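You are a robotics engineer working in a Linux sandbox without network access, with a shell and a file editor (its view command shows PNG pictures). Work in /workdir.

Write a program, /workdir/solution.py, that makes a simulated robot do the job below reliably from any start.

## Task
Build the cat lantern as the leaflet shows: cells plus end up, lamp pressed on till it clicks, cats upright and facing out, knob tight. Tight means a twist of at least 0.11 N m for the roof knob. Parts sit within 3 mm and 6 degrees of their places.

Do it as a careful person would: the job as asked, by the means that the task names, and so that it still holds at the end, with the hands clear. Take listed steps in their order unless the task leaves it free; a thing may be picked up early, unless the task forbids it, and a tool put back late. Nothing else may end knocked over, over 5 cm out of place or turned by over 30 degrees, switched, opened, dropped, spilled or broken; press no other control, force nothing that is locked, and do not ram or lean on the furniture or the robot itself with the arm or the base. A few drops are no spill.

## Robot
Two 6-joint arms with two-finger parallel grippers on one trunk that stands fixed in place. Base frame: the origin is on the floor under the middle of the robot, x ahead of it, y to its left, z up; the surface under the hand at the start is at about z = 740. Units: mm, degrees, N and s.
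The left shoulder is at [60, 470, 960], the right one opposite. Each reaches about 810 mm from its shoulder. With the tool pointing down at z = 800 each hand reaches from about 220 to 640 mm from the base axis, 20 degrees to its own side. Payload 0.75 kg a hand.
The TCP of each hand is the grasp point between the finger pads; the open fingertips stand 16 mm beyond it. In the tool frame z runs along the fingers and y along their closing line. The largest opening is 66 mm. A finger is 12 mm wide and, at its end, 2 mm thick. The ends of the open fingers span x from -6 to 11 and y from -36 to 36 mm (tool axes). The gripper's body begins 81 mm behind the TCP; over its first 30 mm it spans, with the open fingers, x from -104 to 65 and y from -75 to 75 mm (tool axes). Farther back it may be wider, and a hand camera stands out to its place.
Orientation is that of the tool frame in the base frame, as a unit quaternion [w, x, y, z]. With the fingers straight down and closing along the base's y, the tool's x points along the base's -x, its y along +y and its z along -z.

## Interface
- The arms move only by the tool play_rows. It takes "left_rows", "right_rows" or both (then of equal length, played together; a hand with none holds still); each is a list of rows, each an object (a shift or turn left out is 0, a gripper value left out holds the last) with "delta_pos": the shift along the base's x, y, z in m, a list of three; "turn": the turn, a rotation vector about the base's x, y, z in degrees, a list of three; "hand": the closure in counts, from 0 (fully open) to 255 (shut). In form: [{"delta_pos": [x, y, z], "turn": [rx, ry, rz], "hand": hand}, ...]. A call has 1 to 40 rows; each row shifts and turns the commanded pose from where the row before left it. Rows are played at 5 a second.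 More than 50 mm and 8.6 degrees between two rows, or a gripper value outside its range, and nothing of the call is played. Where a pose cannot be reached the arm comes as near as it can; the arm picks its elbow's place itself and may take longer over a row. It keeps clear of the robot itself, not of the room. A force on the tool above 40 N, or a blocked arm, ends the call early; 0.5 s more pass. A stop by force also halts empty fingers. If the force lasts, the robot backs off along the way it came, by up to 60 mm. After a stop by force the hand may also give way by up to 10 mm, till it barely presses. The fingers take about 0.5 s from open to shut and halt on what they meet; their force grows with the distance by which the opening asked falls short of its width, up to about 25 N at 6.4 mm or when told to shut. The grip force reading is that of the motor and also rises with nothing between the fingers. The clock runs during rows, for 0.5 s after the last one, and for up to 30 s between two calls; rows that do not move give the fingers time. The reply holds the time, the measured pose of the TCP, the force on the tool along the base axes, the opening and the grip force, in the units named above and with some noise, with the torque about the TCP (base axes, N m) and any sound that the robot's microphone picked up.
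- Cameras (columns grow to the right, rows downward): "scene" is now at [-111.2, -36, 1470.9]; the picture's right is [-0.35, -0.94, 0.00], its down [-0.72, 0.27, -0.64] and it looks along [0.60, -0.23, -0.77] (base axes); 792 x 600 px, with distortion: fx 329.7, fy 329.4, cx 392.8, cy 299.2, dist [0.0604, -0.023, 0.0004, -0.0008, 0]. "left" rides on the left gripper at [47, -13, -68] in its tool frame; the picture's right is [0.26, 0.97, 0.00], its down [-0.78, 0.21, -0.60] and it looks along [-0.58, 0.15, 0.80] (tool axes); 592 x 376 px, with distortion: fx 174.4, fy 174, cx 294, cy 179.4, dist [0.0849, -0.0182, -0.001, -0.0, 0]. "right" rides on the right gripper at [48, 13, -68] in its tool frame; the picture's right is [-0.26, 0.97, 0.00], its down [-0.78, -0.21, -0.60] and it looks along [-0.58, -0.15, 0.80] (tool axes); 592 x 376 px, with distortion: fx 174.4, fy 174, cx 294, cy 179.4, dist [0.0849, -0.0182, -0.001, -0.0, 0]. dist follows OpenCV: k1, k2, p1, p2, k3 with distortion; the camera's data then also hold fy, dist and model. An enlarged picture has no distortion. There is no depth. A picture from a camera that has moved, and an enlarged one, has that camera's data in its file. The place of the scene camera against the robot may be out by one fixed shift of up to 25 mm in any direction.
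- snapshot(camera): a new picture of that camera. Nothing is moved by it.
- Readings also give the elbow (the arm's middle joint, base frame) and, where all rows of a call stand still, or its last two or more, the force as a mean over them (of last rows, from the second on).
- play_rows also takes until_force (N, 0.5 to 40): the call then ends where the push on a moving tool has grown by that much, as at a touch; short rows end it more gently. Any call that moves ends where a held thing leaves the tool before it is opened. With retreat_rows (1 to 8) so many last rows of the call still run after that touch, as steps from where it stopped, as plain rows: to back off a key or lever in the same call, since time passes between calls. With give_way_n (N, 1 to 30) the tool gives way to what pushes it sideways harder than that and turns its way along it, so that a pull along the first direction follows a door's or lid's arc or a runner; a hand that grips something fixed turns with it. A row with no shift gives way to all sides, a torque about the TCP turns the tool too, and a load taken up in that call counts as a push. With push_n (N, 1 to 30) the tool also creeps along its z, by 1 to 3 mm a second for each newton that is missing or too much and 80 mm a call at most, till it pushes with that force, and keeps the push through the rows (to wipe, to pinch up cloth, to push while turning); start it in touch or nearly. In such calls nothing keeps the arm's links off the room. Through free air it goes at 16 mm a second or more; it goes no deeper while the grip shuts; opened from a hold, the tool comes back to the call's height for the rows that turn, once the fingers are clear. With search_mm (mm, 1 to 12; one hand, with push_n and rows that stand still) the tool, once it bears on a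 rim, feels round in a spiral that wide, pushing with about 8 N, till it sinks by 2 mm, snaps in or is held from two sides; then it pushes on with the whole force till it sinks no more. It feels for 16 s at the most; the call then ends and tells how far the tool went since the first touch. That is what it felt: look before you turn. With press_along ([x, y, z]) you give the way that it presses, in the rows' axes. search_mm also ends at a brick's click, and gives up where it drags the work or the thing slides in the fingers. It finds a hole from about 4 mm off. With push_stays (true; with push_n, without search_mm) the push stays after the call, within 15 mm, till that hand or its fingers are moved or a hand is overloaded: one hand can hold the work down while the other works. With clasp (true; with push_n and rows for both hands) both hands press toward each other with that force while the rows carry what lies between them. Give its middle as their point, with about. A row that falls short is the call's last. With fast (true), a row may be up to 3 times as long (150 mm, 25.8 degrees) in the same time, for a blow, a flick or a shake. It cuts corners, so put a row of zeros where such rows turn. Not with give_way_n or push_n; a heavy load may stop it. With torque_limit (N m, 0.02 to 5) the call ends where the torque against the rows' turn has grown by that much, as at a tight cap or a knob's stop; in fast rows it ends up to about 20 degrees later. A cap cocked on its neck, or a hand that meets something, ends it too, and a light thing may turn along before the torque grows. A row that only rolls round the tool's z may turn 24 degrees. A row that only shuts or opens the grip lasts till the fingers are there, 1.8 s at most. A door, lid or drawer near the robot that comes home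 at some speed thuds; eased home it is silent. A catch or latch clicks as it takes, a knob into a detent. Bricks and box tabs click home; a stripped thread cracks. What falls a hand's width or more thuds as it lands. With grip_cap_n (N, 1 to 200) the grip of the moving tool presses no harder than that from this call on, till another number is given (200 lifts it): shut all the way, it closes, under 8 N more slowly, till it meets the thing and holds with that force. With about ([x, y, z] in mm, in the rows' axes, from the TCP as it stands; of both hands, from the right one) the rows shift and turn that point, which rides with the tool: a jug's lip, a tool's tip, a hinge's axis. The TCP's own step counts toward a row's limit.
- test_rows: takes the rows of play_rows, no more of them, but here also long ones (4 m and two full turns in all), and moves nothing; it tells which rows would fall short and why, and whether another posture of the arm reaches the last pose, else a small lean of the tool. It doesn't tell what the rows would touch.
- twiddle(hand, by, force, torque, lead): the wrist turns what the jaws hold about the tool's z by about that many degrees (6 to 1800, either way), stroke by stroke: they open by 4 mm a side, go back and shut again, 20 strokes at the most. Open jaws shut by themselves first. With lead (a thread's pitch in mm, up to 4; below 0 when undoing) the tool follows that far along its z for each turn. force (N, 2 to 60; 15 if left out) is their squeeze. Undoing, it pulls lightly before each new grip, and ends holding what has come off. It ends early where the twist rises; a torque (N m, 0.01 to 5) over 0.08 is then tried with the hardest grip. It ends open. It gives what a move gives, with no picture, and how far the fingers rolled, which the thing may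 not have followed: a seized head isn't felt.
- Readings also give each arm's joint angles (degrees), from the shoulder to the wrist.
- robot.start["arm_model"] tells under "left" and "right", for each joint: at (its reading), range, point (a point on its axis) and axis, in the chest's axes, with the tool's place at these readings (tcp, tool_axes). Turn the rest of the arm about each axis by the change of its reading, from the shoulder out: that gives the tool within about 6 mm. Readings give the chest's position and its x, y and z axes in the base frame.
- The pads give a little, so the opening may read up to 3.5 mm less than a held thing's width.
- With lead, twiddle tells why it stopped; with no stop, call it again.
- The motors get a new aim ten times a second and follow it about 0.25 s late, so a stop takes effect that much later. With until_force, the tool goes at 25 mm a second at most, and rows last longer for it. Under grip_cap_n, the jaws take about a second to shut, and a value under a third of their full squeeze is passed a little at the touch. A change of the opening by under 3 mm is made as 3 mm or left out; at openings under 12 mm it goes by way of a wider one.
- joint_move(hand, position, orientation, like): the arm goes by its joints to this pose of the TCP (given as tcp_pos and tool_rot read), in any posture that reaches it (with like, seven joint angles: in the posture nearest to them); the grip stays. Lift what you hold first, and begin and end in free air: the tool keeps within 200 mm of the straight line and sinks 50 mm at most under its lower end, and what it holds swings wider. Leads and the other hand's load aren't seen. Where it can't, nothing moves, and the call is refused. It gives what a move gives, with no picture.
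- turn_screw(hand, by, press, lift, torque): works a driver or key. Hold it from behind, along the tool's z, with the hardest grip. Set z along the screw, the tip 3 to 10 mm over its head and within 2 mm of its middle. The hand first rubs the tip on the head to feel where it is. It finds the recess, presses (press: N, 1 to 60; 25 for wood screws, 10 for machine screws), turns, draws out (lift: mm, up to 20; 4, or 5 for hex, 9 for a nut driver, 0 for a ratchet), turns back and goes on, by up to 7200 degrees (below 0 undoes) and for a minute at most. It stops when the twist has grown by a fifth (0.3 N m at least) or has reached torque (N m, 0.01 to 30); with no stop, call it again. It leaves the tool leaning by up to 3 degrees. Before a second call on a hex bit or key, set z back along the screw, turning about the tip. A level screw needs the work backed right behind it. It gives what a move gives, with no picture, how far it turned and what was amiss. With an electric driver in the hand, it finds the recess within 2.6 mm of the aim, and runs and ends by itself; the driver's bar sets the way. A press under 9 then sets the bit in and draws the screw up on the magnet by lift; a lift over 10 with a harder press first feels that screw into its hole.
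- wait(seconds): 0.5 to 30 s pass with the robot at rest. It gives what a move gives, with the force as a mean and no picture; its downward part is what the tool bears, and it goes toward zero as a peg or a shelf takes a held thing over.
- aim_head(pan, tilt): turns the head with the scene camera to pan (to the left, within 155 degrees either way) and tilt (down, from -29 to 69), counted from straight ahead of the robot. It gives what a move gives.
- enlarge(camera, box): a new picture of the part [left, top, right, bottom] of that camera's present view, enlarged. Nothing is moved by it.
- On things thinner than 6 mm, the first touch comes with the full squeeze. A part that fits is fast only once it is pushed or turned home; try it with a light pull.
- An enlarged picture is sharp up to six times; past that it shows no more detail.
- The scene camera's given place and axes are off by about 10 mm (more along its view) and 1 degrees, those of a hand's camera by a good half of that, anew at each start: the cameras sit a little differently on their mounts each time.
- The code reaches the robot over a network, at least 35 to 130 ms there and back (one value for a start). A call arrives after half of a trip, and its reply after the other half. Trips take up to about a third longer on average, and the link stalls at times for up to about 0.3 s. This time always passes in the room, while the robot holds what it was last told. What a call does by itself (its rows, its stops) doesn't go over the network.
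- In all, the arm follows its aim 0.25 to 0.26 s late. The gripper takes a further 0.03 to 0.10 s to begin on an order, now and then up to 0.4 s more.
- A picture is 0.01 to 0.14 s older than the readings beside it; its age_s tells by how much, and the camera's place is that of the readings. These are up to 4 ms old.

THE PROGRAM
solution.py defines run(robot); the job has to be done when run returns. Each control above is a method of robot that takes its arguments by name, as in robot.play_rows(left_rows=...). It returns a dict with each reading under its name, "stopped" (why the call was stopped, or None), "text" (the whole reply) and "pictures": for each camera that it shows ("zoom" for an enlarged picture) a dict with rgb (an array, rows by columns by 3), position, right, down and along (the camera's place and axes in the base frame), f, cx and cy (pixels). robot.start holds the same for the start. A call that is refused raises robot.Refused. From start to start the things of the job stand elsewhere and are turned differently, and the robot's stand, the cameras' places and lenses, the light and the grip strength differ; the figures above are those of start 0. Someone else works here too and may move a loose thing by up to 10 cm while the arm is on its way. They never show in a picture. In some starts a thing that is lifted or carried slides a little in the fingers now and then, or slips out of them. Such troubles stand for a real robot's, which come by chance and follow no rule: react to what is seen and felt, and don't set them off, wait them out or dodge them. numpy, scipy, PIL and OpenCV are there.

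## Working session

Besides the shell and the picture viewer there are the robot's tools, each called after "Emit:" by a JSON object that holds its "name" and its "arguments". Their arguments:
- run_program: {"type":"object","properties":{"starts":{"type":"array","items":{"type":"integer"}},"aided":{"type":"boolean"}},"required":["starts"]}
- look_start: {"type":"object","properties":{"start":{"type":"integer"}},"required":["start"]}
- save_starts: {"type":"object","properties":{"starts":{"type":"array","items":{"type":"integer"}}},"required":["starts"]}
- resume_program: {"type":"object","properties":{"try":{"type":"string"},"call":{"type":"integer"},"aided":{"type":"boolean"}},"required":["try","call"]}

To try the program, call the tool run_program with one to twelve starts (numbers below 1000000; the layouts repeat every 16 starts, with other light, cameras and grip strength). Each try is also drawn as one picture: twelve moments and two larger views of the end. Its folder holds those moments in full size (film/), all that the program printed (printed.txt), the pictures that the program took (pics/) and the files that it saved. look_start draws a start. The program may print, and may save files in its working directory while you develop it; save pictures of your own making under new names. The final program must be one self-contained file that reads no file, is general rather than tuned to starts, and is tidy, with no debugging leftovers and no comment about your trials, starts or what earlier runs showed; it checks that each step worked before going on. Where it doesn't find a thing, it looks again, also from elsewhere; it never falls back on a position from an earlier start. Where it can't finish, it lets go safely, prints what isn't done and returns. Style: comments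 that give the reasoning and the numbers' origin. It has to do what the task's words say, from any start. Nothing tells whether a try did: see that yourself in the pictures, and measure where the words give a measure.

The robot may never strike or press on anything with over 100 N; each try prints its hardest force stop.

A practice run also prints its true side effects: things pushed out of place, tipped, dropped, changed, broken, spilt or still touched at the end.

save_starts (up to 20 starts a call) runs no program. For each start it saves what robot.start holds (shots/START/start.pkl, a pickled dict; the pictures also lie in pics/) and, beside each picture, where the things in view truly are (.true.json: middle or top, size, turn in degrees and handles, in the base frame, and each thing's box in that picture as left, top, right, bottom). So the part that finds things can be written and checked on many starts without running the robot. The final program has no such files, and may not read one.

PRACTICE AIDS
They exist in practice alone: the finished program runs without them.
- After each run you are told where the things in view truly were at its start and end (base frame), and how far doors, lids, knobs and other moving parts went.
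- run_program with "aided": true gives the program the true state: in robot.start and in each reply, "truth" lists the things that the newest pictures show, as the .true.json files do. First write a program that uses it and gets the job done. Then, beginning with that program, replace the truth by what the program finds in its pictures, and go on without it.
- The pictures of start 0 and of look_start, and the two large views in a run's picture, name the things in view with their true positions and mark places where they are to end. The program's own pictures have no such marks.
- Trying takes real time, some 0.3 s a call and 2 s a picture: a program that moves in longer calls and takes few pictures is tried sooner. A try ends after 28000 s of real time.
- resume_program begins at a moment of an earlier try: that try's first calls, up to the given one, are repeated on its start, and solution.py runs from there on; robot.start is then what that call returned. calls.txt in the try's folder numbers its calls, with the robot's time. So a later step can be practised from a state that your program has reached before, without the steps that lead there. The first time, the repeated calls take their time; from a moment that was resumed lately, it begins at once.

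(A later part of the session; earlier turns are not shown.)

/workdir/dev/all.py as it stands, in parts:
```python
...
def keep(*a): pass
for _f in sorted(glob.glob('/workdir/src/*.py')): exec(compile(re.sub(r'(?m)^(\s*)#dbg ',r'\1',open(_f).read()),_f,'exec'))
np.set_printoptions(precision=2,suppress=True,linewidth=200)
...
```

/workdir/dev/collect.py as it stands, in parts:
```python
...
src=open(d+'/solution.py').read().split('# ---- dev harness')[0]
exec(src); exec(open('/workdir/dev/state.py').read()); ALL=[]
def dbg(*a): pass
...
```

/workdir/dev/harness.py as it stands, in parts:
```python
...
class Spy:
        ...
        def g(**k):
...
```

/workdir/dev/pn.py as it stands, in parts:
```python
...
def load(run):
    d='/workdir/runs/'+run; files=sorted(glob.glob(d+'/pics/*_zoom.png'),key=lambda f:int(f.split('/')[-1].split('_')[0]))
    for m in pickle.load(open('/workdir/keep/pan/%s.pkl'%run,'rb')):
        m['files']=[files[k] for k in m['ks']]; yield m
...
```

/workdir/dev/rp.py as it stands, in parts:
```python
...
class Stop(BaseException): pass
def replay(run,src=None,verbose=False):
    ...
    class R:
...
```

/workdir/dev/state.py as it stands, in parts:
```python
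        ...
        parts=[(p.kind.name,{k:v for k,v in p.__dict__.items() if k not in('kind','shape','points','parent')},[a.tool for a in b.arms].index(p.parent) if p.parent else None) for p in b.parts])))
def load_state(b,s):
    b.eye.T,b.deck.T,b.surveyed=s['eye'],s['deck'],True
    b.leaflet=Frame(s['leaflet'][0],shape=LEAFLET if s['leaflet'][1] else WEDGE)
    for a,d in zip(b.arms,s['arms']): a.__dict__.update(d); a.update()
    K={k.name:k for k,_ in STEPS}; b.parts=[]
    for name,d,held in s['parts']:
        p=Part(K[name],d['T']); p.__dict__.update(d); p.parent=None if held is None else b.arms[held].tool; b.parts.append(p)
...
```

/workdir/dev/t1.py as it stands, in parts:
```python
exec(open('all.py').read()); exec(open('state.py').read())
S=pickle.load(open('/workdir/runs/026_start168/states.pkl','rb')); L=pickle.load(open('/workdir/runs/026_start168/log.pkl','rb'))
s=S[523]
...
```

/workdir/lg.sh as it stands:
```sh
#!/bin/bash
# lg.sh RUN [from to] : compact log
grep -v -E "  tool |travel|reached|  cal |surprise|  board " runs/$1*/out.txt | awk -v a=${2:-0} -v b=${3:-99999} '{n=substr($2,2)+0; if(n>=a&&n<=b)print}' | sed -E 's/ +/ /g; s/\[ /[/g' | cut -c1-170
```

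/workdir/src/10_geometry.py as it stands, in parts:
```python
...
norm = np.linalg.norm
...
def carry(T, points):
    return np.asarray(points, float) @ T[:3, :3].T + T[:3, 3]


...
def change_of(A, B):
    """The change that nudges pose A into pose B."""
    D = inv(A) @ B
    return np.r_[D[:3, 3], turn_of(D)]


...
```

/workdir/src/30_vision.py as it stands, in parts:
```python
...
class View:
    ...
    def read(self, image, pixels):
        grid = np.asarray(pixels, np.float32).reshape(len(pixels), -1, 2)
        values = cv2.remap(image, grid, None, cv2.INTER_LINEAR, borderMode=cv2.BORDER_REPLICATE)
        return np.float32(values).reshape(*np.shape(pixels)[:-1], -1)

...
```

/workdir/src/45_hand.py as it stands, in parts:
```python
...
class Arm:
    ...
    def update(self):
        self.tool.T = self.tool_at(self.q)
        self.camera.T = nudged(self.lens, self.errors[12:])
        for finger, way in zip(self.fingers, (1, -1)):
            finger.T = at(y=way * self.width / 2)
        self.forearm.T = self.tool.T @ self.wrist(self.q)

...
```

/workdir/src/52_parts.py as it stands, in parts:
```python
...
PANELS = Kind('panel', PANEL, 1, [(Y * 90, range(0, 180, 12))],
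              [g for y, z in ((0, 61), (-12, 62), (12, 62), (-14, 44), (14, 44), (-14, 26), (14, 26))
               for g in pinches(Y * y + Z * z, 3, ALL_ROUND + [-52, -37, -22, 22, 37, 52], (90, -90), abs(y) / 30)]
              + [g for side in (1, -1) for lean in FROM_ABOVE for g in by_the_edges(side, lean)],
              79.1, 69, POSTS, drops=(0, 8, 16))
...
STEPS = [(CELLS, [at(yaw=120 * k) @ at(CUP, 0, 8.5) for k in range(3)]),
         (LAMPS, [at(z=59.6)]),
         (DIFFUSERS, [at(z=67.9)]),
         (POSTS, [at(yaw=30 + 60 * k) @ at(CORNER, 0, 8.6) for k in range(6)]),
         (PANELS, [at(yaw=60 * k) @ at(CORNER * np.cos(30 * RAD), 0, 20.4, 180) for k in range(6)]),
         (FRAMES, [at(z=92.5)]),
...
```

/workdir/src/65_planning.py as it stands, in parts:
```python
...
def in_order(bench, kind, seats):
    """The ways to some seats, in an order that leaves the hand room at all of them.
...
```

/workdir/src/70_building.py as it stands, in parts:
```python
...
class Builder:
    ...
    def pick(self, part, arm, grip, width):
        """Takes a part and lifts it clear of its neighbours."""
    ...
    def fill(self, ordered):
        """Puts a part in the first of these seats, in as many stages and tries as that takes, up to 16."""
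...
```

```bash
cd /workdir; ./lg.sh 026_start171 545 640 | cut -c1-150
```

```text
 851.1 #545 measure panel [(0.95, 129), (0.86, 211)] [0.82] [-0.59 -0.1 0.67 -0.15 1.67 -0.03]
 857.0 #548 gripped panel 1.80 [-0.48 0.17 -0.44 -0.14 -0.16 -0.07] [11.2 12.3 -1. ]
 859.0 #549 bring right 5.09 8 inf inf
 866.2 #553 measure panel [(0.91, 256)] [0.86] [-0.06 0.39 0.13 0.28 0.03 -0.16]
 869.4 #554 down 84.10 0 [0.49 -1.18 0.42] [-2.1 -4.5 -3. ]
 869.4 #558 measure panel [(0.94, 253), (0.99, 284)] [0.93] [-0.04 0.09 -0.04 -0.05 0.03 0.02]
 869.4 #558 line [0.79 1.14 0. 0.25 -0.08 -0.36] 84.20
 874.1 #559 down 69.50 0 [1.65 -1.14 3.49] [0.9 -0.1 0. ]
 875.9 #560 down 68.50 2 [0.88 0.37 4.64] [0.6 -2.1 -0.3]
 877.6 #561 down 67.50 3 [1.47 -0.3 5.46] [4. 9.9 2.4]
 879.8 #562 down 66.50 4 [1.88 0.41 6.54] [3.7 4.8 1.8]
 879.8 #562 BLOCKED panel
 881.8 #564 down 84.10 0 [0.31 -1.26 -0.32] [-1.6 -3.8 -3.3]
 881.8 #568 measure panel [(0.94, 254), (0.99, 285)] [0.93] [0.02 -0.12 -0.01 -0.09 -0.04 -0.01]
 881.8 #568 line [1.21 0.31 0. 0.03 -0.26 0.08] 83.59
 886.6 #569 down 69.50 0 [0.03 -0.62 3.36] [0. 1.9 0.2]
 888.4 #570 down 68.50 2 [0.19 0.6 4.45] [-4.9 -10.7 -0.2]
 890.1 #571 down 67.50 3 [0.63 0.89 5.44] [0.6 0.4 -0.6]
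 892.3 #572 down 66.50 4 [1.53 0.47 6.38] [-0.7 -1.7 1.5]
 892.3 #572 BLOCKED panel
 894.3 #574 down 84.10 0 [-0.36 -0.88 0.22] [-0.7 -0.3 -2.4]
 894.3 #578 measure panel [(0.94, 254), (0.99, 285)] [0.93] [-0.03 -0.1 -0.02 -0.08 0. -0.01]
 894.3 #578 line [1.07 -0.21 0. 0.23 -0.07 0.28] 84.44
 899.1 #579 down 69.50 0 [0.84 1.75 3.38] [5. 8.8 2. ]
 900.9 #580 down 68.50 2 [1.03 -1.2 4.01] [0.8 0.6 0.3]
 902.6 #581 down 67.50 3 [0.74 -0.92 5.01] [0.3 1.4 2. ]
 904.8 #582 down 66.50 4 [1.51 -0.89 6.03] [2.8 6.5 3.3]
 904.8 #582 BLOCKED panel
 906.9 #584 down 84.10 0 [0.22 -1.11 1.34] [-2.5 -5.3 -2.1]
 906.9 #588 measure panel [(0.94, 254), (0.98, 284)] [0.93] [0.01 0.03 0.02 0.02 -0.04 0.07]
 906.9 #588 line [1.11 0.96 -0. 0.27 0.04 0.07] 85.43
 911.7 #589 down 69.50 0 [1.17 -1.72 3.31] [-2.2 -3.5 0.3]
 913.5 #590 down 68.50 2 [0.83 0.3 4.67] [0.8 1. 0.5]
 915.7 #591 down 67.50 3 [1.67 -0.39 5.49] [-3.9 -7.3 0.4]
 917.9 #592 down 66.50 4 [1.27 -0.63 6.4 ] [-5.4 -11.4 2. ]
 917.9 #592 BLOCKED panel
 919.9 #594 down 84.10 0 [-0.62 -1.11 -1.67] [2.1 4.6 -2.3]
 919.9 #598 measure panel [(0.93, 255), (0.99, 285)] [0.94] [-0.04 -0.23 -0.01 -0.21 0.08 -0.09]
 919.9 #598 line [1.01 -0.37 -0. 0.13 -0.35 -0.32] 82.43
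 924.5 #599 down 69.50 0 [0.49 0.64 3.34] [3.2 7.4 1.4]
 926.3 #600 down 68.50 2 [-0.47 0.11 4.31] [-4.6 -7.8 -1.1]
 928.0 #601 down 67.50 3 [0.18 0.47 5.33] [3.5 6. 1.6]
 930.2 #602 down 66.50 4 [0.73 1.08 6.34] [6.8 13.6 4.4]
 930.2 #602 BLOCKED panel
 932.3 #604 down 84.10 0 [-0.1 -0.59 -0.95] [2.2 2.6 -2.6]
 932.3 #608 measure panel [(0.86, 257), (0.98, 285)] [0.89] [-0.48 -0.37 0.12 0.01 0.31 0.83]
 932.3 #608 line [0.64 -0.25 -0. 0.26 0.02 1.13] 83.27
 936.9 #609 down 69.50 0 [1.54 0.92 7.23] [3.2 6.9 4.3]
 939.2 #610 down 68.50 2 [2.01 0.14 8.07] [-3.2 -4.3 3.2]
 941.6 #611 down 67.50 3 [3.25 0.53 9.08] [3.2 8.6 4.3]
 944.2 #612 down 66.50 4 [1.99 0.47 9.95] [-3.1 -6.7 3.6]
 944.2 #612 BLOCKED panel
 946.2 #614 down 84.10 0 [0.68 0. 2.55] [-5.2 -9.5 -2.5]
 946.2 #618 measure panel [(0.93, 247), (0.97, 285)] [0.92] [0.12 -0.07 -3.84 -0.22 -0.01 -0.02]
 946.2 #618 line [-0.88 2.71 -0. -0.13 0.02 -1.31] 82.83
 949.8 #619 down 94.20 0 [0.64 -0.08 0.14] [1. 0.8 -2.6]
 949.8 #619 TROUBLE the panel does not go into its seat
 949.8 #619 bring right 9.12 8 inf 14.33
 955.4 #623 measure panel [(0.9, 258)] [0.86] [-0.06 -0.16 0.02 -0.02 0.04 -0. ]
 958.5 #624 down 84.10 0 [0.06 -0.29 0.96] [-4.7 -9.9 -2.6]
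 958.5 #628 measure panel [(0.93, 258), (0.96, 283)] [0.92] [-0.01 0.31 0.07 0.14 0. 0.14]
 958.5 #628 line [-0.73 2.01 -0. 0.22 0.02 -0.79] 84.66
 963.3 #629 down 69.50 0 [2.83 -0.72 3.06] [2.5 4. 2.1]
 965.0 #630 down 68.50 2 [1.98 -1.31 3.74] [5.3 9.1 0.8]
 966.8 #631 down 67.50 3 [2.02 -1.61 4.76] [0.3 1.5 1.9]
 969.0 #632 down 66.50 4 [1.83 -1.69 5.75] [-1.7 -5.6 0.5]
 969.0 #632 BLOCKED panel
 971.2 #634 down 84.10 0 [0.32 -0.81 0.37] [3.2 6.7 -1.5]
 971.2 #638 measure panel [(0.93, 259), (0.98, 284)] [0.93] [0.08 -0.17 0.02 -0.12 -0.06 -0.01]
 971.2 #638 line [0.75 1.28 0. -0.06 -0.27 -0.34] 84.81
 976.0 #639 down 69.50 0 [0.17 -0.49 3.06] [-1. -1. 0.6]
 977.8 #640 down 68.50 2 [0.26 0.55 4.36] [0.4 -0.3 0.1]
```

```bash
cd /workdir && ./lg.sh 026_start171 740 870 | grep -v measure| cut -c1-150; grep -E "travel" runs/026_start171/out.txt | awk '{n=substr($2,2)+0; if(n>=530&&n<=860)print}'
```

```text
1104.3 #740 down 68.50 2 [-0.69 -0.33 4.15] [-4.2 -9.6 -0.6]
1106.1 #741 down 67.50 3 [0.06 0.38 5.28] [3.9 7.7 1.6]
1108.3 #742 down 66.50 4 [1.15 -0.14 6.44] [1.3 3.9 2.5]
1108.3 #742 BLOCKED panel
1110.3 #744 down 84.10 0 [-0.94 -0.14 0.72] [3.1 7.3 -1.6]
1110.3 #748 line [0.84 -1.42 0. 0.02 -0.07 0.12] 84.65
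1115.3 #749 down 69.50 0 [-0.25 0.04 3.2 ] [3.6 6.7 0.8]
1117.1 #750 down 68.50 2 [-0.19 -0.33 4.11] [-1.2 -5.5 1. ]
1118.9 #751 down 67.50 3 [0.48 -0.34 5.12] [-1.3 -5.1 0.5]
1121.1 #752 down 66.50 4 [0.47 -0.17 6.15] [2.3 3.1 2.6]
1121.1 #752 BLOCKED panel
1123.1 #754 down 84.10 0 [0.58 -1.82 -1.34] [1.8 2.7 -2.5]
1123.1 #758 line [1.25 2.34 0. 0.13 -0.09 -0.36] 82.81
1127.0 #759 down 93.30 0 [-1.01 -1.8 -2.31] [4.9 9.6 -3. ]
1127.0 #759 TROUBLE the panel does not go into its seat
1127.0 #759 bring right 16.52 8 inf 14.26
1153.3 #771 gripped panel 1.80 [-0.08 0.14 -0.6 -0.02 0.03 -0.1 ] [0.6 0.8 0.2]
1164.9 #777 bring left inf 0 inf 7.65
1185.5 #789 gripped panel 1.80 [0.31 0.36 -0.8 -0.21 -0.07 0.07] [-1.8 -1.2 0. ]
1196.7 #795 bring right 0.97 0 inf inf
1207.9 #800 down 84.10 0 [-1.43 -1.36 0.64] [-1.7 -2.3 -1.3]
1207.9 #804 line [0.78 -0.82 0. -0.35 -0.23 0.17] 83.38
1213.5 #805 down 69.50 0 [-0.95 0. 2.92] [-6.4 -8.6 -2.8]
1215.2 #806 down 68.50 2 [-0.02 0.1 3.93] [2.2 3.2 1.2]
1217.0 #807 down 67.50 3 [0.07 0.05 4.93] [-5.6 -7.3 -0.2]
1218.8 #808 down 66.50 4 [1.27 0.94 5.96] [9. 13.5 6.2]
1218.8 #808 BLOCKED panel
1220.8 #810 down 84.10 0 [-1.7 -1.17 -0.51] [-5.2 -8.2 -4.5]
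1220.8 #814 line [3.32 -3.01 0. -0.52 -0.57 0.47] 84.43
1224.7 #815 down 84.10 0 [-1.17 0.6 1.36] [-6.8 -8.5 -4. ]
1224.7 #819 line [0.09 -1.61 0. -0.02 0.15 0.21] 85.77
1230.3 #820 down 69.50 0 [0.98 0.93 4.21] [5. 7.7 4.4]
1232.1 #821 down 68.50 2 [0.85 0.67 4.9 ] [-4.6 -6.5 -0.5]
1234.3 #822 down 67.50 3 [1.35 0.58 6. ] [8.2 11.6 6.2]
1236.4 #823 down 66.50 4 [0.84 0.55 6.79] [-8.5 -10.3 0.2]
1236.4 #823 BLOCKED panel
1238.5 #825 down 84.10 0 [0.02 1.36 0.35] [8.8 11.6 1.6]
1238.5 #829 line [-0.07 -2.9 0. -0.73 -0.07 0.83] 84.05
1242.3 #830 down 84.10 0 [-1.17 -0.83 0.8 ] [-3.3 -5. -2.5]
1242.3 #834 line [0.81 -2.07 -0. -0.24 -0.09 0.69] 85.21
1247.8 #835 down 69.50 0 [1.33 0.73 3.96] [10.4 13.3 5.5]
1249.8 #836 down 68.50 2 [0.53 0.88 4.86] [4.5 5.7 4.3]
1252.0 #837 down 67.50 3 [0.64 0.86 5.76] [9. 12.7 6.6]
1254.2 #838 down 66.50 4 [0.81 0.83 6.67] [4.9 6.2 6. ]
1254.2 #838 BLOCKED panel
1256.5 #840 down 84.10 0 [-0.81 -0.49 -0.29] [5.3 8.1 0.9]
1256.5 #844 line [1.89 -3.6 -0. -0.79 -0.38 2.04] 82.57
1260.3 #845 down 84.10 0 [-1.62 -0.67 0.04] [-4.8 -5.2 -3.1]
1260.3 #849 line [1.49 -1.12 -0. -0. 0.04 -0.42] 85.61
1266.1 #850 down 69.50 0 [-1.54 -0.42 -1.1 ] [8.4 12.1 0.8]
1266.1 #854 line [0.94 -0.43 -0. -0.29 -0.1 -0.33] 66.46
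1270.5 #855 down 60 0 [-2.19 -0.97 0.67] [-5.2 -6.4 -1.4]
1273.1 #856 down 42 0 [-0.83 0.48 1.4 ] [7.4 9.9 0.6]
1275.5 #857 down 24 0 [-2.08 -1.5 0. ] [-3.9 -4.8 -1.8]
1278.4 #858 down 0 0 [-1.12 -1.66 0.03] [7.2 10.2 -1.2]
1279.8 #859 down -1 2 [-1.04 -1.73 0.94] [2.9 2.1 -2. ]
1283.3 #865 SEATED panel [-0.29 -0.41 -1.13 1. 0.32 -0.61]
1283.3 #865 mem 277
1283.3 #865 CHOSE panel [-6.39 325. 35.47] left tilt 22.00 [0. -14. 44.]
 845.5 #541 travel right 2 [ 46.    51.84  63.1   59.87  40.66 -81.22] 
 859.0 #549 travel right 3 [ 60.98  40.9   65.85 -53.86  79.55 104.93] 
 949.8 #619 travel right 1 [ 61.51  40.24  66.53 -54.11  79.64 104.2 ] 
1037.3 #689 travel right 1 [ 61.94  39.15  68.68 -54.61  78.2  104.49] 
1127.0 #759 travel right 2 [ 51.04  16.9   99.94  32.42  23.21 109.42] 
1140.0 #764 travel left 2 [-49.38   9.05 101.4  -29.    30.94  72.2 ] 
1156.9 #776 travel right 1 [ -5.7  -29.96 116.7    1.    83.31  -5.73] 
1164.9 #777 travel left 1 [-32.22  47.66  71.17 -87.52  89.2   41.48] 
1173.9 #782 travel right 1 [ 29.76  45.52  74.72  82.51  90.83 -37.75] 
1189.0 #794 travel left 1 [  5.7  -29.96 116.7   -1.    83.31   5.73] 
1196.7 #795 travel right 3 [ 52.87  37.01  61.13 -22.    77.58 -97.41] 
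```

```bash
cd /workdir && ls runs/026_start171/o05[5-9]* runs/026_start171/o08[0-6]* | tr '\n' ' '; python - <<'E'
import cv2,glob,numpy as np
d='/workdir/runs/026_start171/'
fs=[]
for n in (558,598,804,849,854): fs+=sorted(glob.glob(d+'o%04d_*'%n),key=lambda f:int(f[:-4].split('_')[-1]))[::2]
S=np.zeros((400*4,592*3,3),'u1')
for k,f in enumerate(fs):
    im=cv2.imread(f); S[k//3*400:k//3*400+im.shape[0],k%3*592:k%3*592+im.shape[1]]=im[:400,:592]
cv2.imwrite('/workdir/pics/a.png',S)
E
```

```text
runs/026_start171/o0553_183.jpg runs/026_start171/o0553_184.jpg runs/026_start171/o0558_185.jpg runs/026_start171/o0558_186.jpg runs/026_start171/o0558_187.jpg runs/026_start171/o0568_188.jpg runs/026_start171/o0568_189.jpg runs/026_start171/o0568_190.jpg runs/026_start171/o0578_191.jpg runs/026_start171/o0578_192.jpg runs/026_start171/o0578_193.jpg runs/026_start171/o0588_194.jpg runs/026_start171/o0588_195.jpg runs/026_start171/o0588_196.jpg runs/026_start171/o0598_197.jpg runs/026_start171/o0598_198.jpg runs/026_start171/o0598_199.jpg runs/026_start171/o0804_266.jpg runs/026_start171/o0804_267.jpg runs/026_start171/o0804_268.jpg runs/026_start171/o0814_269.jpg runs/026_start171/o0814_270.jpg runs/026_start171/o0814_271.jpg runs/026_start171/o0819_272.jpg runs/026_start171/o0819_273.jpg runs/026_start171/o0819_274.jpg runs/026_start171/o0829_275.jpg runs/026_start171/o0829_276.jpg runs/026_start171/o0829_277.jpg runs/026_start171/o0834_278.jpg runs/026_start171/o0834_279.jpg runs/026_start171/o0834_280.jpg runs/026_start171/o0844_281.jpg runs/026_start171/o0844_282.jpg runs/026_start171/o0844_283.jpg runs/026_start171/o0849_284.jpg runs/026_start171/o0849_285.jpg runs/026_start171/o0849_286.jpg runs/026_start171/o0854_287.jpg runs/026_start171/o0854_288.jpg runs/026_start171/o0854_289.jpg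 runs/026_start171/o0865_290.jpg runs/026_start171/o0865_291.jpg Traceback (most recent call last):
  File "<stdin>", line 7, in <module>
ValueError: could not broadcast input array from shape (400,592,3) into shape (600,792,3)
```

View /workdir/pics/a.png

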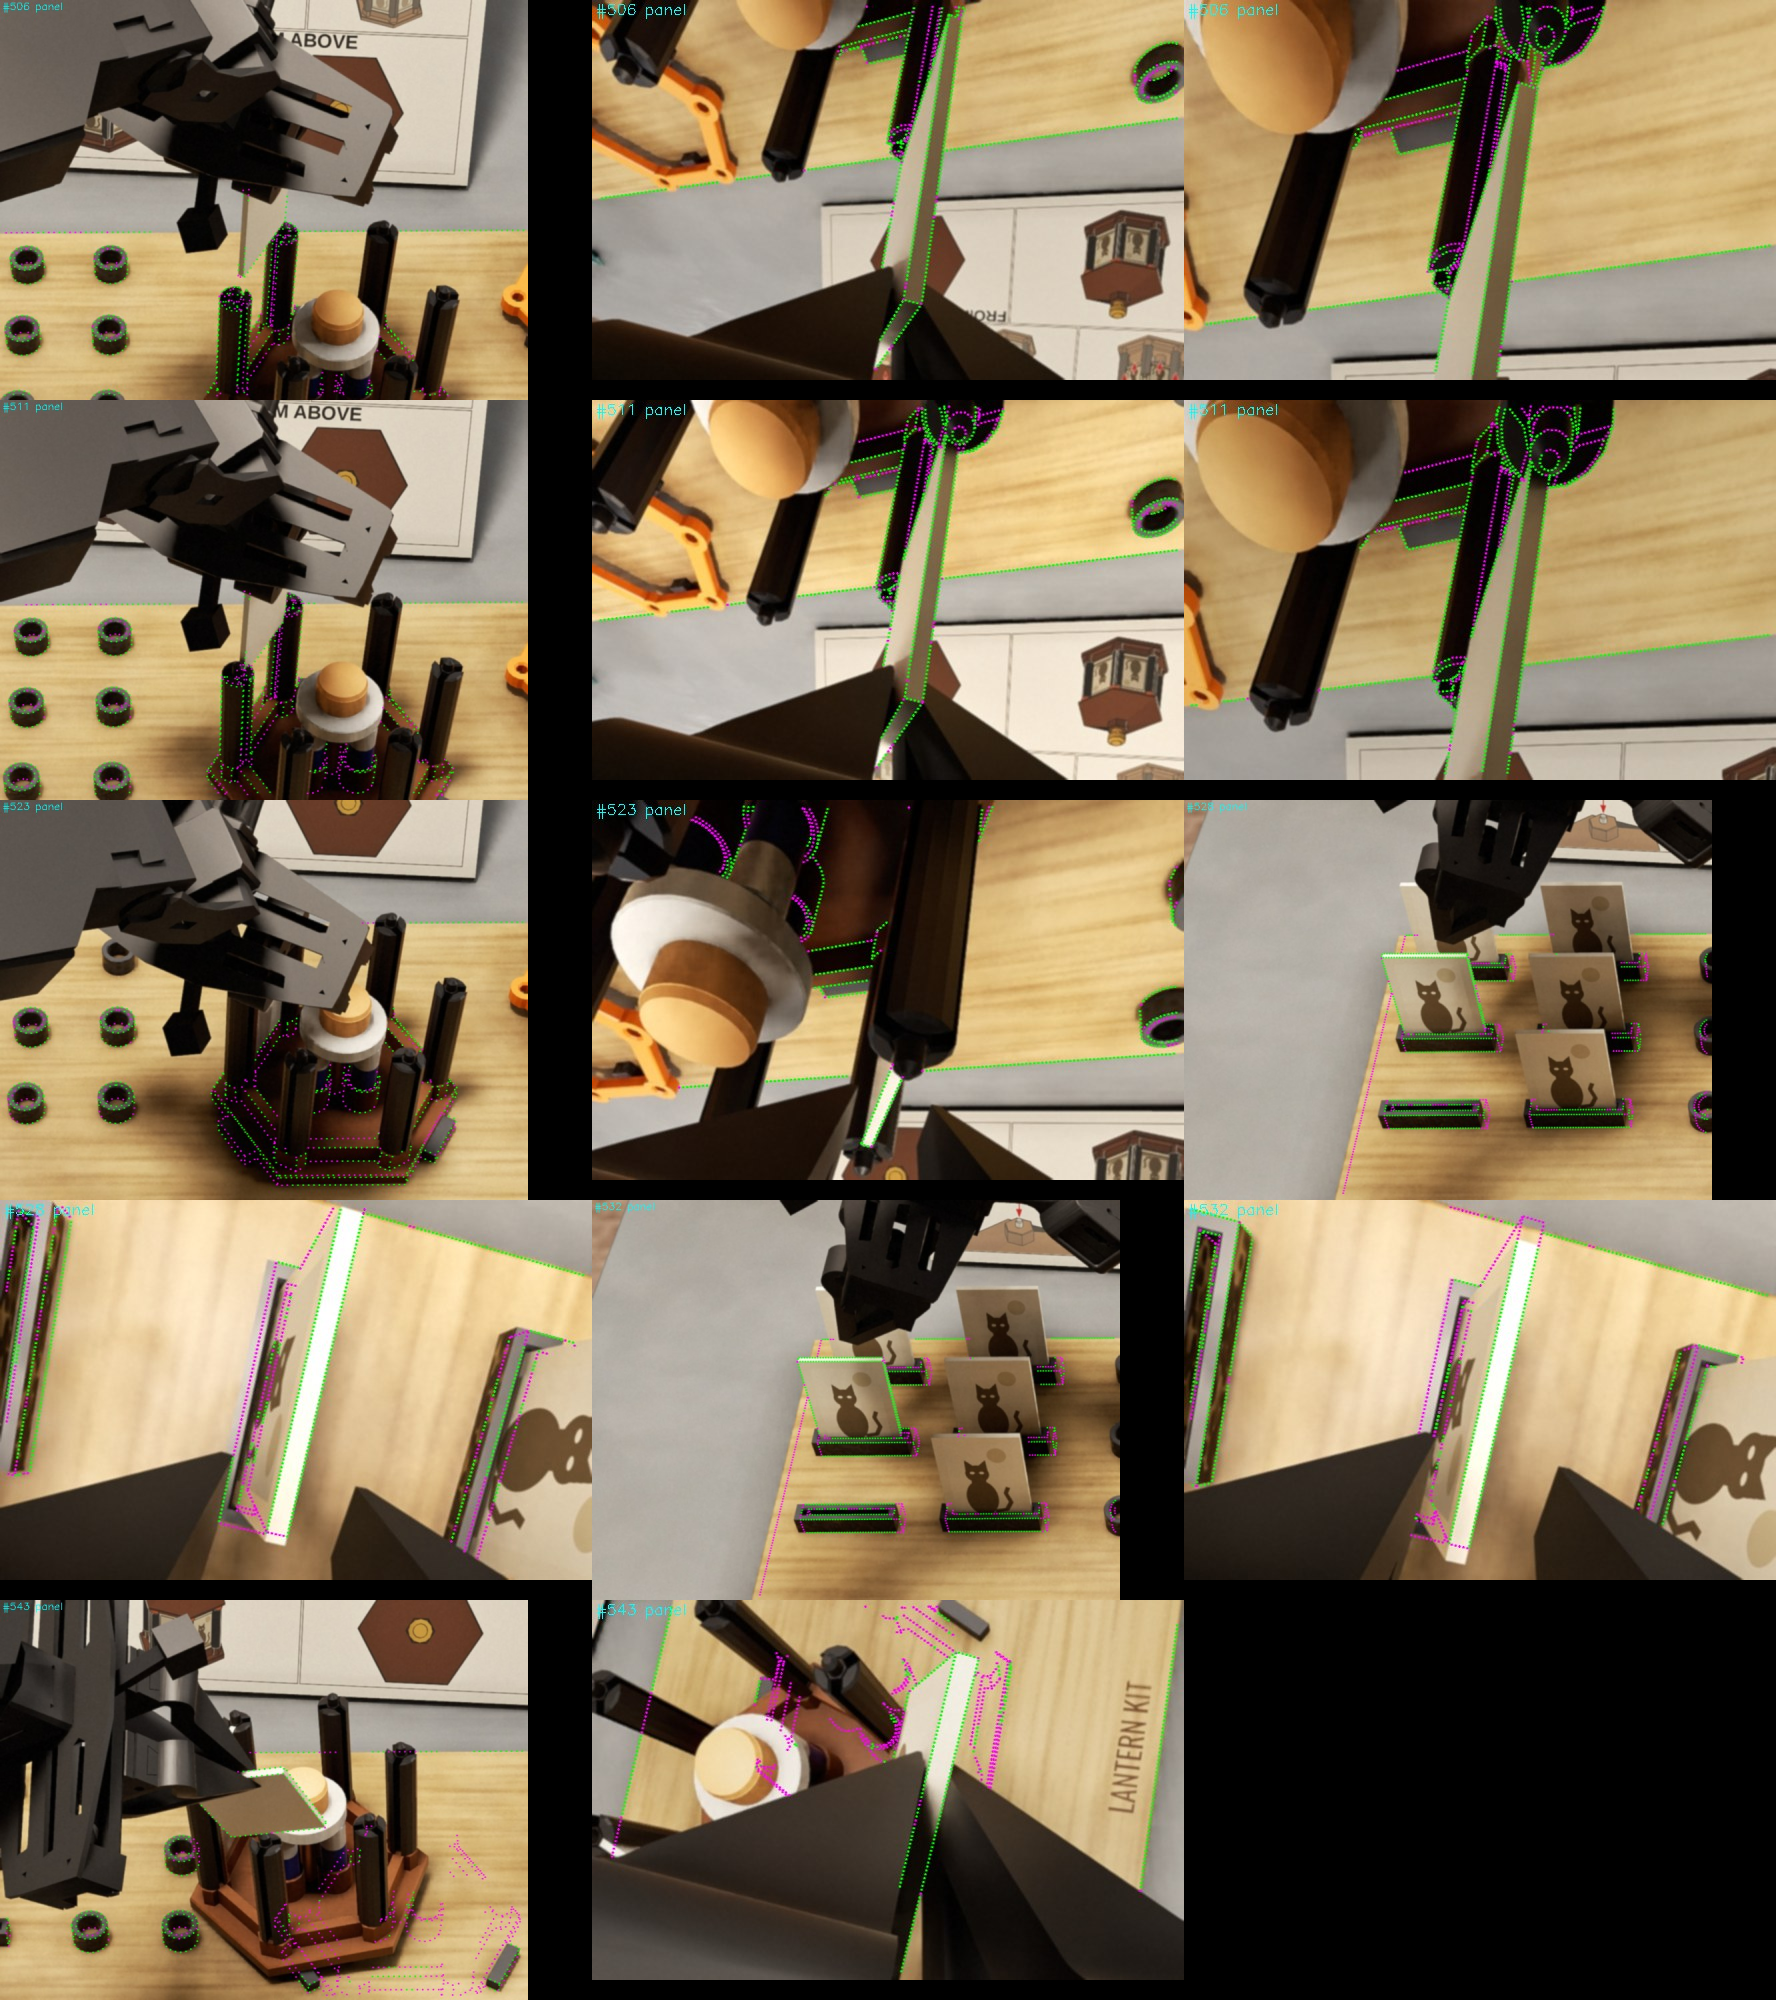

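```bash
cd /workdir && cat > pick.py <<'E'
import cv2,glob,numpy as np,sys
# pick.py RUN_startN cols call[:k,k] ... : sheet of chosen overlays -> pics/a.png
d=glob.glob('/workdir/runs/'+sys.argv[1]+'*')[0]; cols=int(sys.argv[2]); fs=[]
for a in sys.argv[3:]:
    n,*k=a.split(':'); g=sorted(glob.glob(d+'/o%04d_*'%int(n)),key=lambda f:int(f[:-4].split('_')[-1]))
    fs+=[g[int(i)] for i in k[0].split(',')] if k else g
S=np.zeros((400*((len(fs)+cols-1)//cols),592*cols,3),'u1')
for k,f in enumerate(fs):
    im=cv2.imread(f); s=min(592/im.shape[1],400/im.shape[0]); im=cv2.resize(im,None,fx=s,fy=s,interpolation=cv2.INTER_AREA)[:400,:592]
    S[k//cols*400:k//cols*400+im.shape[0],k%cols*592:k%cols*592+im.shape[1]]=im
cv2.imwrite('/workdir/pics/a.png',S)
E
python pick.py 026_start171 3 558:0,2 804:0,2 849:2 854:2
```

```text
(no output)
```

View /workdir/pics/a.png

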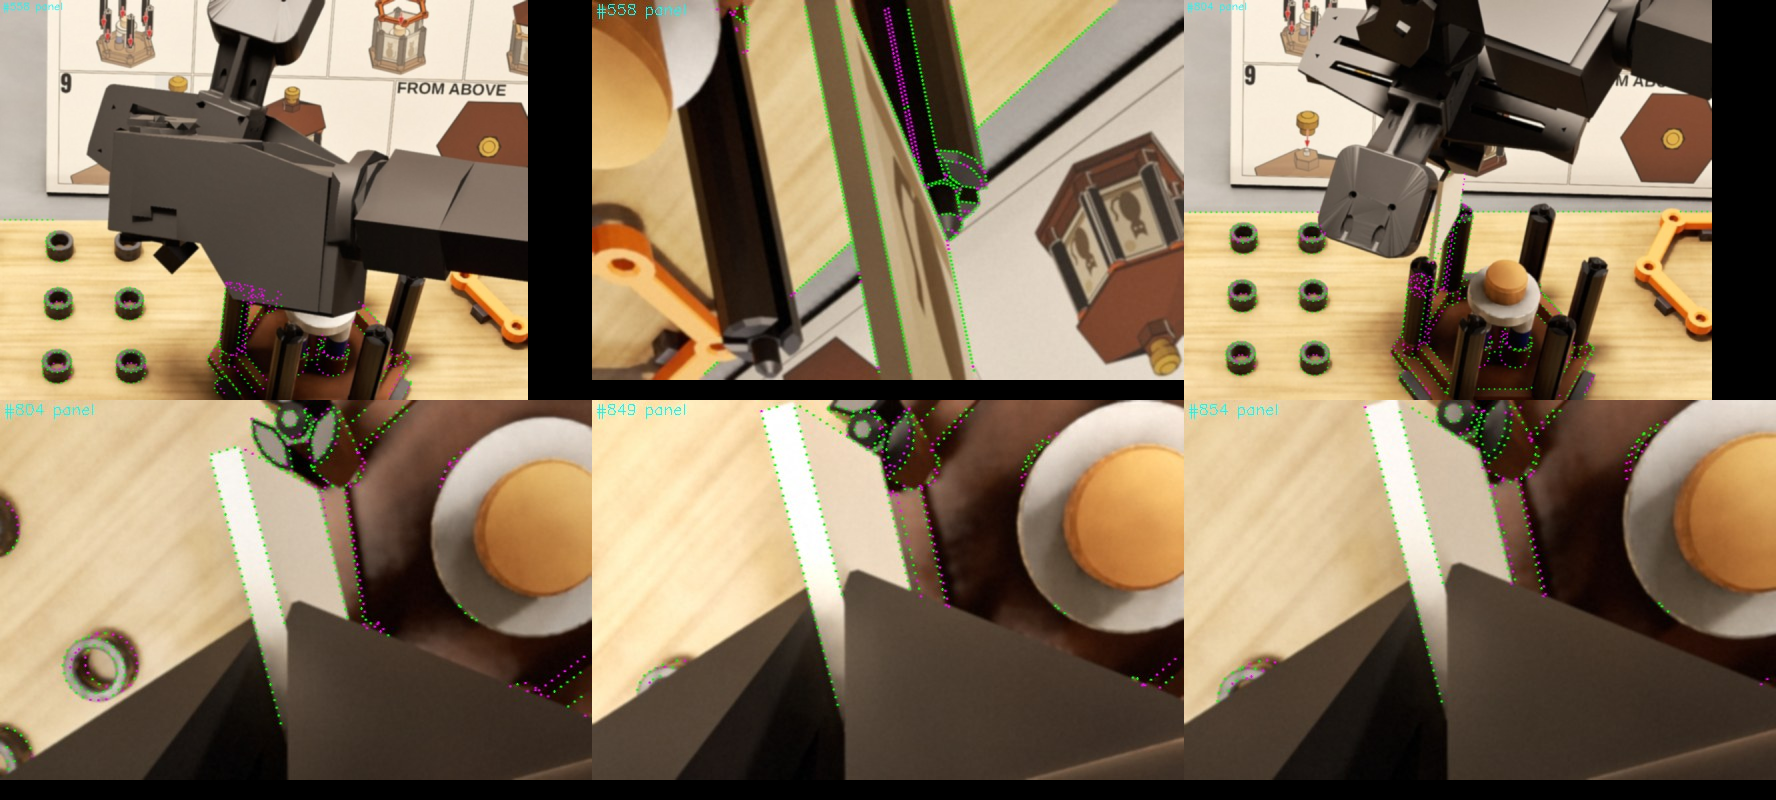

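```bash
cd /workdir/dev && cat >> rp.py <<'E'
def resume(run,call,src=None,verbose=False):
    """builder with the state saved at a mark, robot playing on from there"""
    G=replay(run,src,verbose); R=G['R']; L=G['L']
    if 'load_state' not in G: exec(open('/workdir/dev/state.py').read(),G)
    S=pickle.load(open(glob.glob('/workdir/runs/'+run)[0]+'/states.pkl','rb'))
    call=max(c for c in S if c<=call); B=G['Builder'](R); G['load_state'](B.bench,S[call])
    R.n=call; R.k=sum(l[0]=='enlarge' for l in L[:call+1])
    return G,B
def current():
    return re.sub(r'(?m)^(\s*)#dbg ',r'\1','\n\n'.join(open(f).read() for f in sorted(glob.glob('/workdir/src/*.py'))))
E
cat > t2.py <<'E'
from rp import *
G,B=resume(sys.argv[1],int(sys.argv[2])); G['R'].until=int(sys.argv[3]); globals().update({k:G[k] for k in 'change_of carry Z PANELS STEPS in_order norm inv'.split()})
b=B.bench; m=G['Bench'].measure
def measure(s,arm,part,guesses,bearers=(),focus=None):
    r=m(s,arm,part,guesses,bearers,focus)
    if bearers: print(G['R'].n,' | '.join('%s %s %s'%(np.round(p.seat[:2,3]),np.round(carry(p.T,Z*85)-carry(p.seat,Z*85),1),np.round(change_of(p.seat,p.T)[5],1)) for p in bearers))
    return r
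G['Bench'].measure=measure
seats=[s for s in dict(STEPS)[PANELS] if not any(p.seat is not None and p.kind is PANELS and norm((p.seat-s)[:3,3])<1 for p in b.parts)]
try:
    o=in_order(b,PANELS,seats)
    while o: B.fill(o); o.pop(0)
except Stop: pass
E
python t2.py 026_start171 541 866 2>&1 | head -60
```

```text
553 [ 0. 54.] [-6.   1.4  0.7] 0.2 | [47. 27.] [-0.2 -0.6  0.2] -0.1
558 [ 0. 54.] [-5.4  1.4  0.9] -0.1 | [47. 27.] [-0.1 -0.1  0.2] -0.7
568 [ 0. 54.] [-5.1  1.5  1. ] -0.6 | [47. 27.] [-0.  -0.2  0.1] -0.7
578 [ 0. 54.] [-4.7  1.5  1.2] -0.9 | [47. 27.] [ 0.1 -0.2  0.1] -0.7
588 [ 0. 54.] [-4.8  1.6  1.2] -1.0 | [47. 27.] [ 0.1 -0.3  0.1] -0.8
598 [ 0. 54.] [-5.2  1.6  1.2] -1.0 | [47. 27.] [ 0.  -0.2  0. ] -0.6
608 [ 0. 54.] [-5.1  1.7  1.3] -1.0 | [47. 27.] [ 0.1 -0.3  0. ] -0.6
618 [ 0. 54.] [-9.3  2.3  0.8] -1.0 | [47. 27.] [-0.1 -0.3  0.1] -0.5
623 [ 0. 54.] [-9.2  2.2  0.8] -1.1 | [47. 27.] [-0.3 -0.6  0.1] -0.4
628 [ 0. 54.] [-11.4   2.6   0.5] -1.1 | [47. 27.] [-0.2 -0.4  0.1] -0.4
638 [ 0. 54.] [-13.3   3.1   0.2] -1.3 | [47. 27.] [-0.1 -0.4  0.1] -0.4
648 [ 0. 54.] [-11.7   3.    0.6] -1.2 | [47. 27.] [-0.1 -0.4  0.1] -0.4
658 [ 0. 54.] [-14.7   3.4   0. ] -1.1 | [47. 27.] [-0.3 -0.4  0.2] -0.4
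663 [ 0. 54.] [-17.5   3.9  -0.6] -1.3 | [47. 27.] [-0.3 -0.3  0.3] -0.4
673 [ 0. 54.] [-18.    4.   -0.7] -1.3 | [47. 27.] [-0.3 -0.4  0.2] -0.5
683 [ 0. 54.] [-16.3   3.6  -0.3] -1.3 | [47. 27.] [-0.2 -0.5  0.2] -0.5
693 [ 0. 54.] [-15.8   3.5  -0.2] -1.4 | [47. 27.] [-0.3 -0.6  0.1] -0.6
698 [ 0. 54.] [-16.    3.7  -0.2] -1.4 | [47. 27.] [-0.3 -0.4  0.2] -0.3
708 [ 0. 54.] [-18.5   3.9  -0.8] -1.5 | [47. 27.] [-0.4 -0.3  0.3] -0.3
718 [ 0. 54.] [-18.6   4.1  -0.9] -1.2 | [47. 27.] [-0.3 -0.3  0.2] -0.4
728 [ 0. 54.] [-18.7   4.   -0.9] -1.2 | [47. 27.] [-0.2 -0.4  0.2] -0.4
738 [ 0. 54.] [-18.8   4.1  -0.9] -1.0 | [47. 27.] [-0.1 -0.5  0.2] -0.3
748 [ 0. 54.] [-17.8   3.8  -0.6] -0.9 | [47. 27.] [-0.2 -0.3  0.2] -0.4
758 [ 0. 54.] [-19.9   4.4  -1.2] -1.1 | [47. 27.] [-0.3 -0.3  0.2] -0.4
799 [ 0. 54.] [-17.1   3.5  -0.4] -1.0 | [47. 27.] [ 0.  -0.1 -0. ] -0.6
804 [ 0. 54.] [-15.5   3.2   0. ] -1.1 | [47. 27.] [-0.1 -0.3 -0. ] -0.7
814 [ 0. 54.] [-13.2   2.7   0.5] -1.1 | [47. 27.] [-0.1 -0.2 -0. ] -0.7
819 [ 0. 54.] [-12.4   2.6   0.7] -0.8 | [47. 27.] [-0.  -0.2 -0.1] -0.7
829 [ 0. 54.] [-9.4  2.1  1.2] -0.8 | [47. 27.] [-0.  -0.3 -0. ] -0.6
834 [ 0. 54.] [-6.7  1.6  1.8] -0.6 | [47. 27.] [-0.  -0.3 -0.1] -1.1
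844 [ 0. 54.] [-1.4  0.8  2.3] -0.2 | [47. 27.] [-0.1 -0.2  0. ] -0.9
849 [ 0. 54.] [-1.6  0.7  2.3] -0.2 | [47. 27.] [-0.2 -0.2  0.2] -1.0
854 [ 0. 54.] [-2.9  1.   2.1] -0.5 | [47. 27.] [-0.2 -0.4  0.3] -0.8
```

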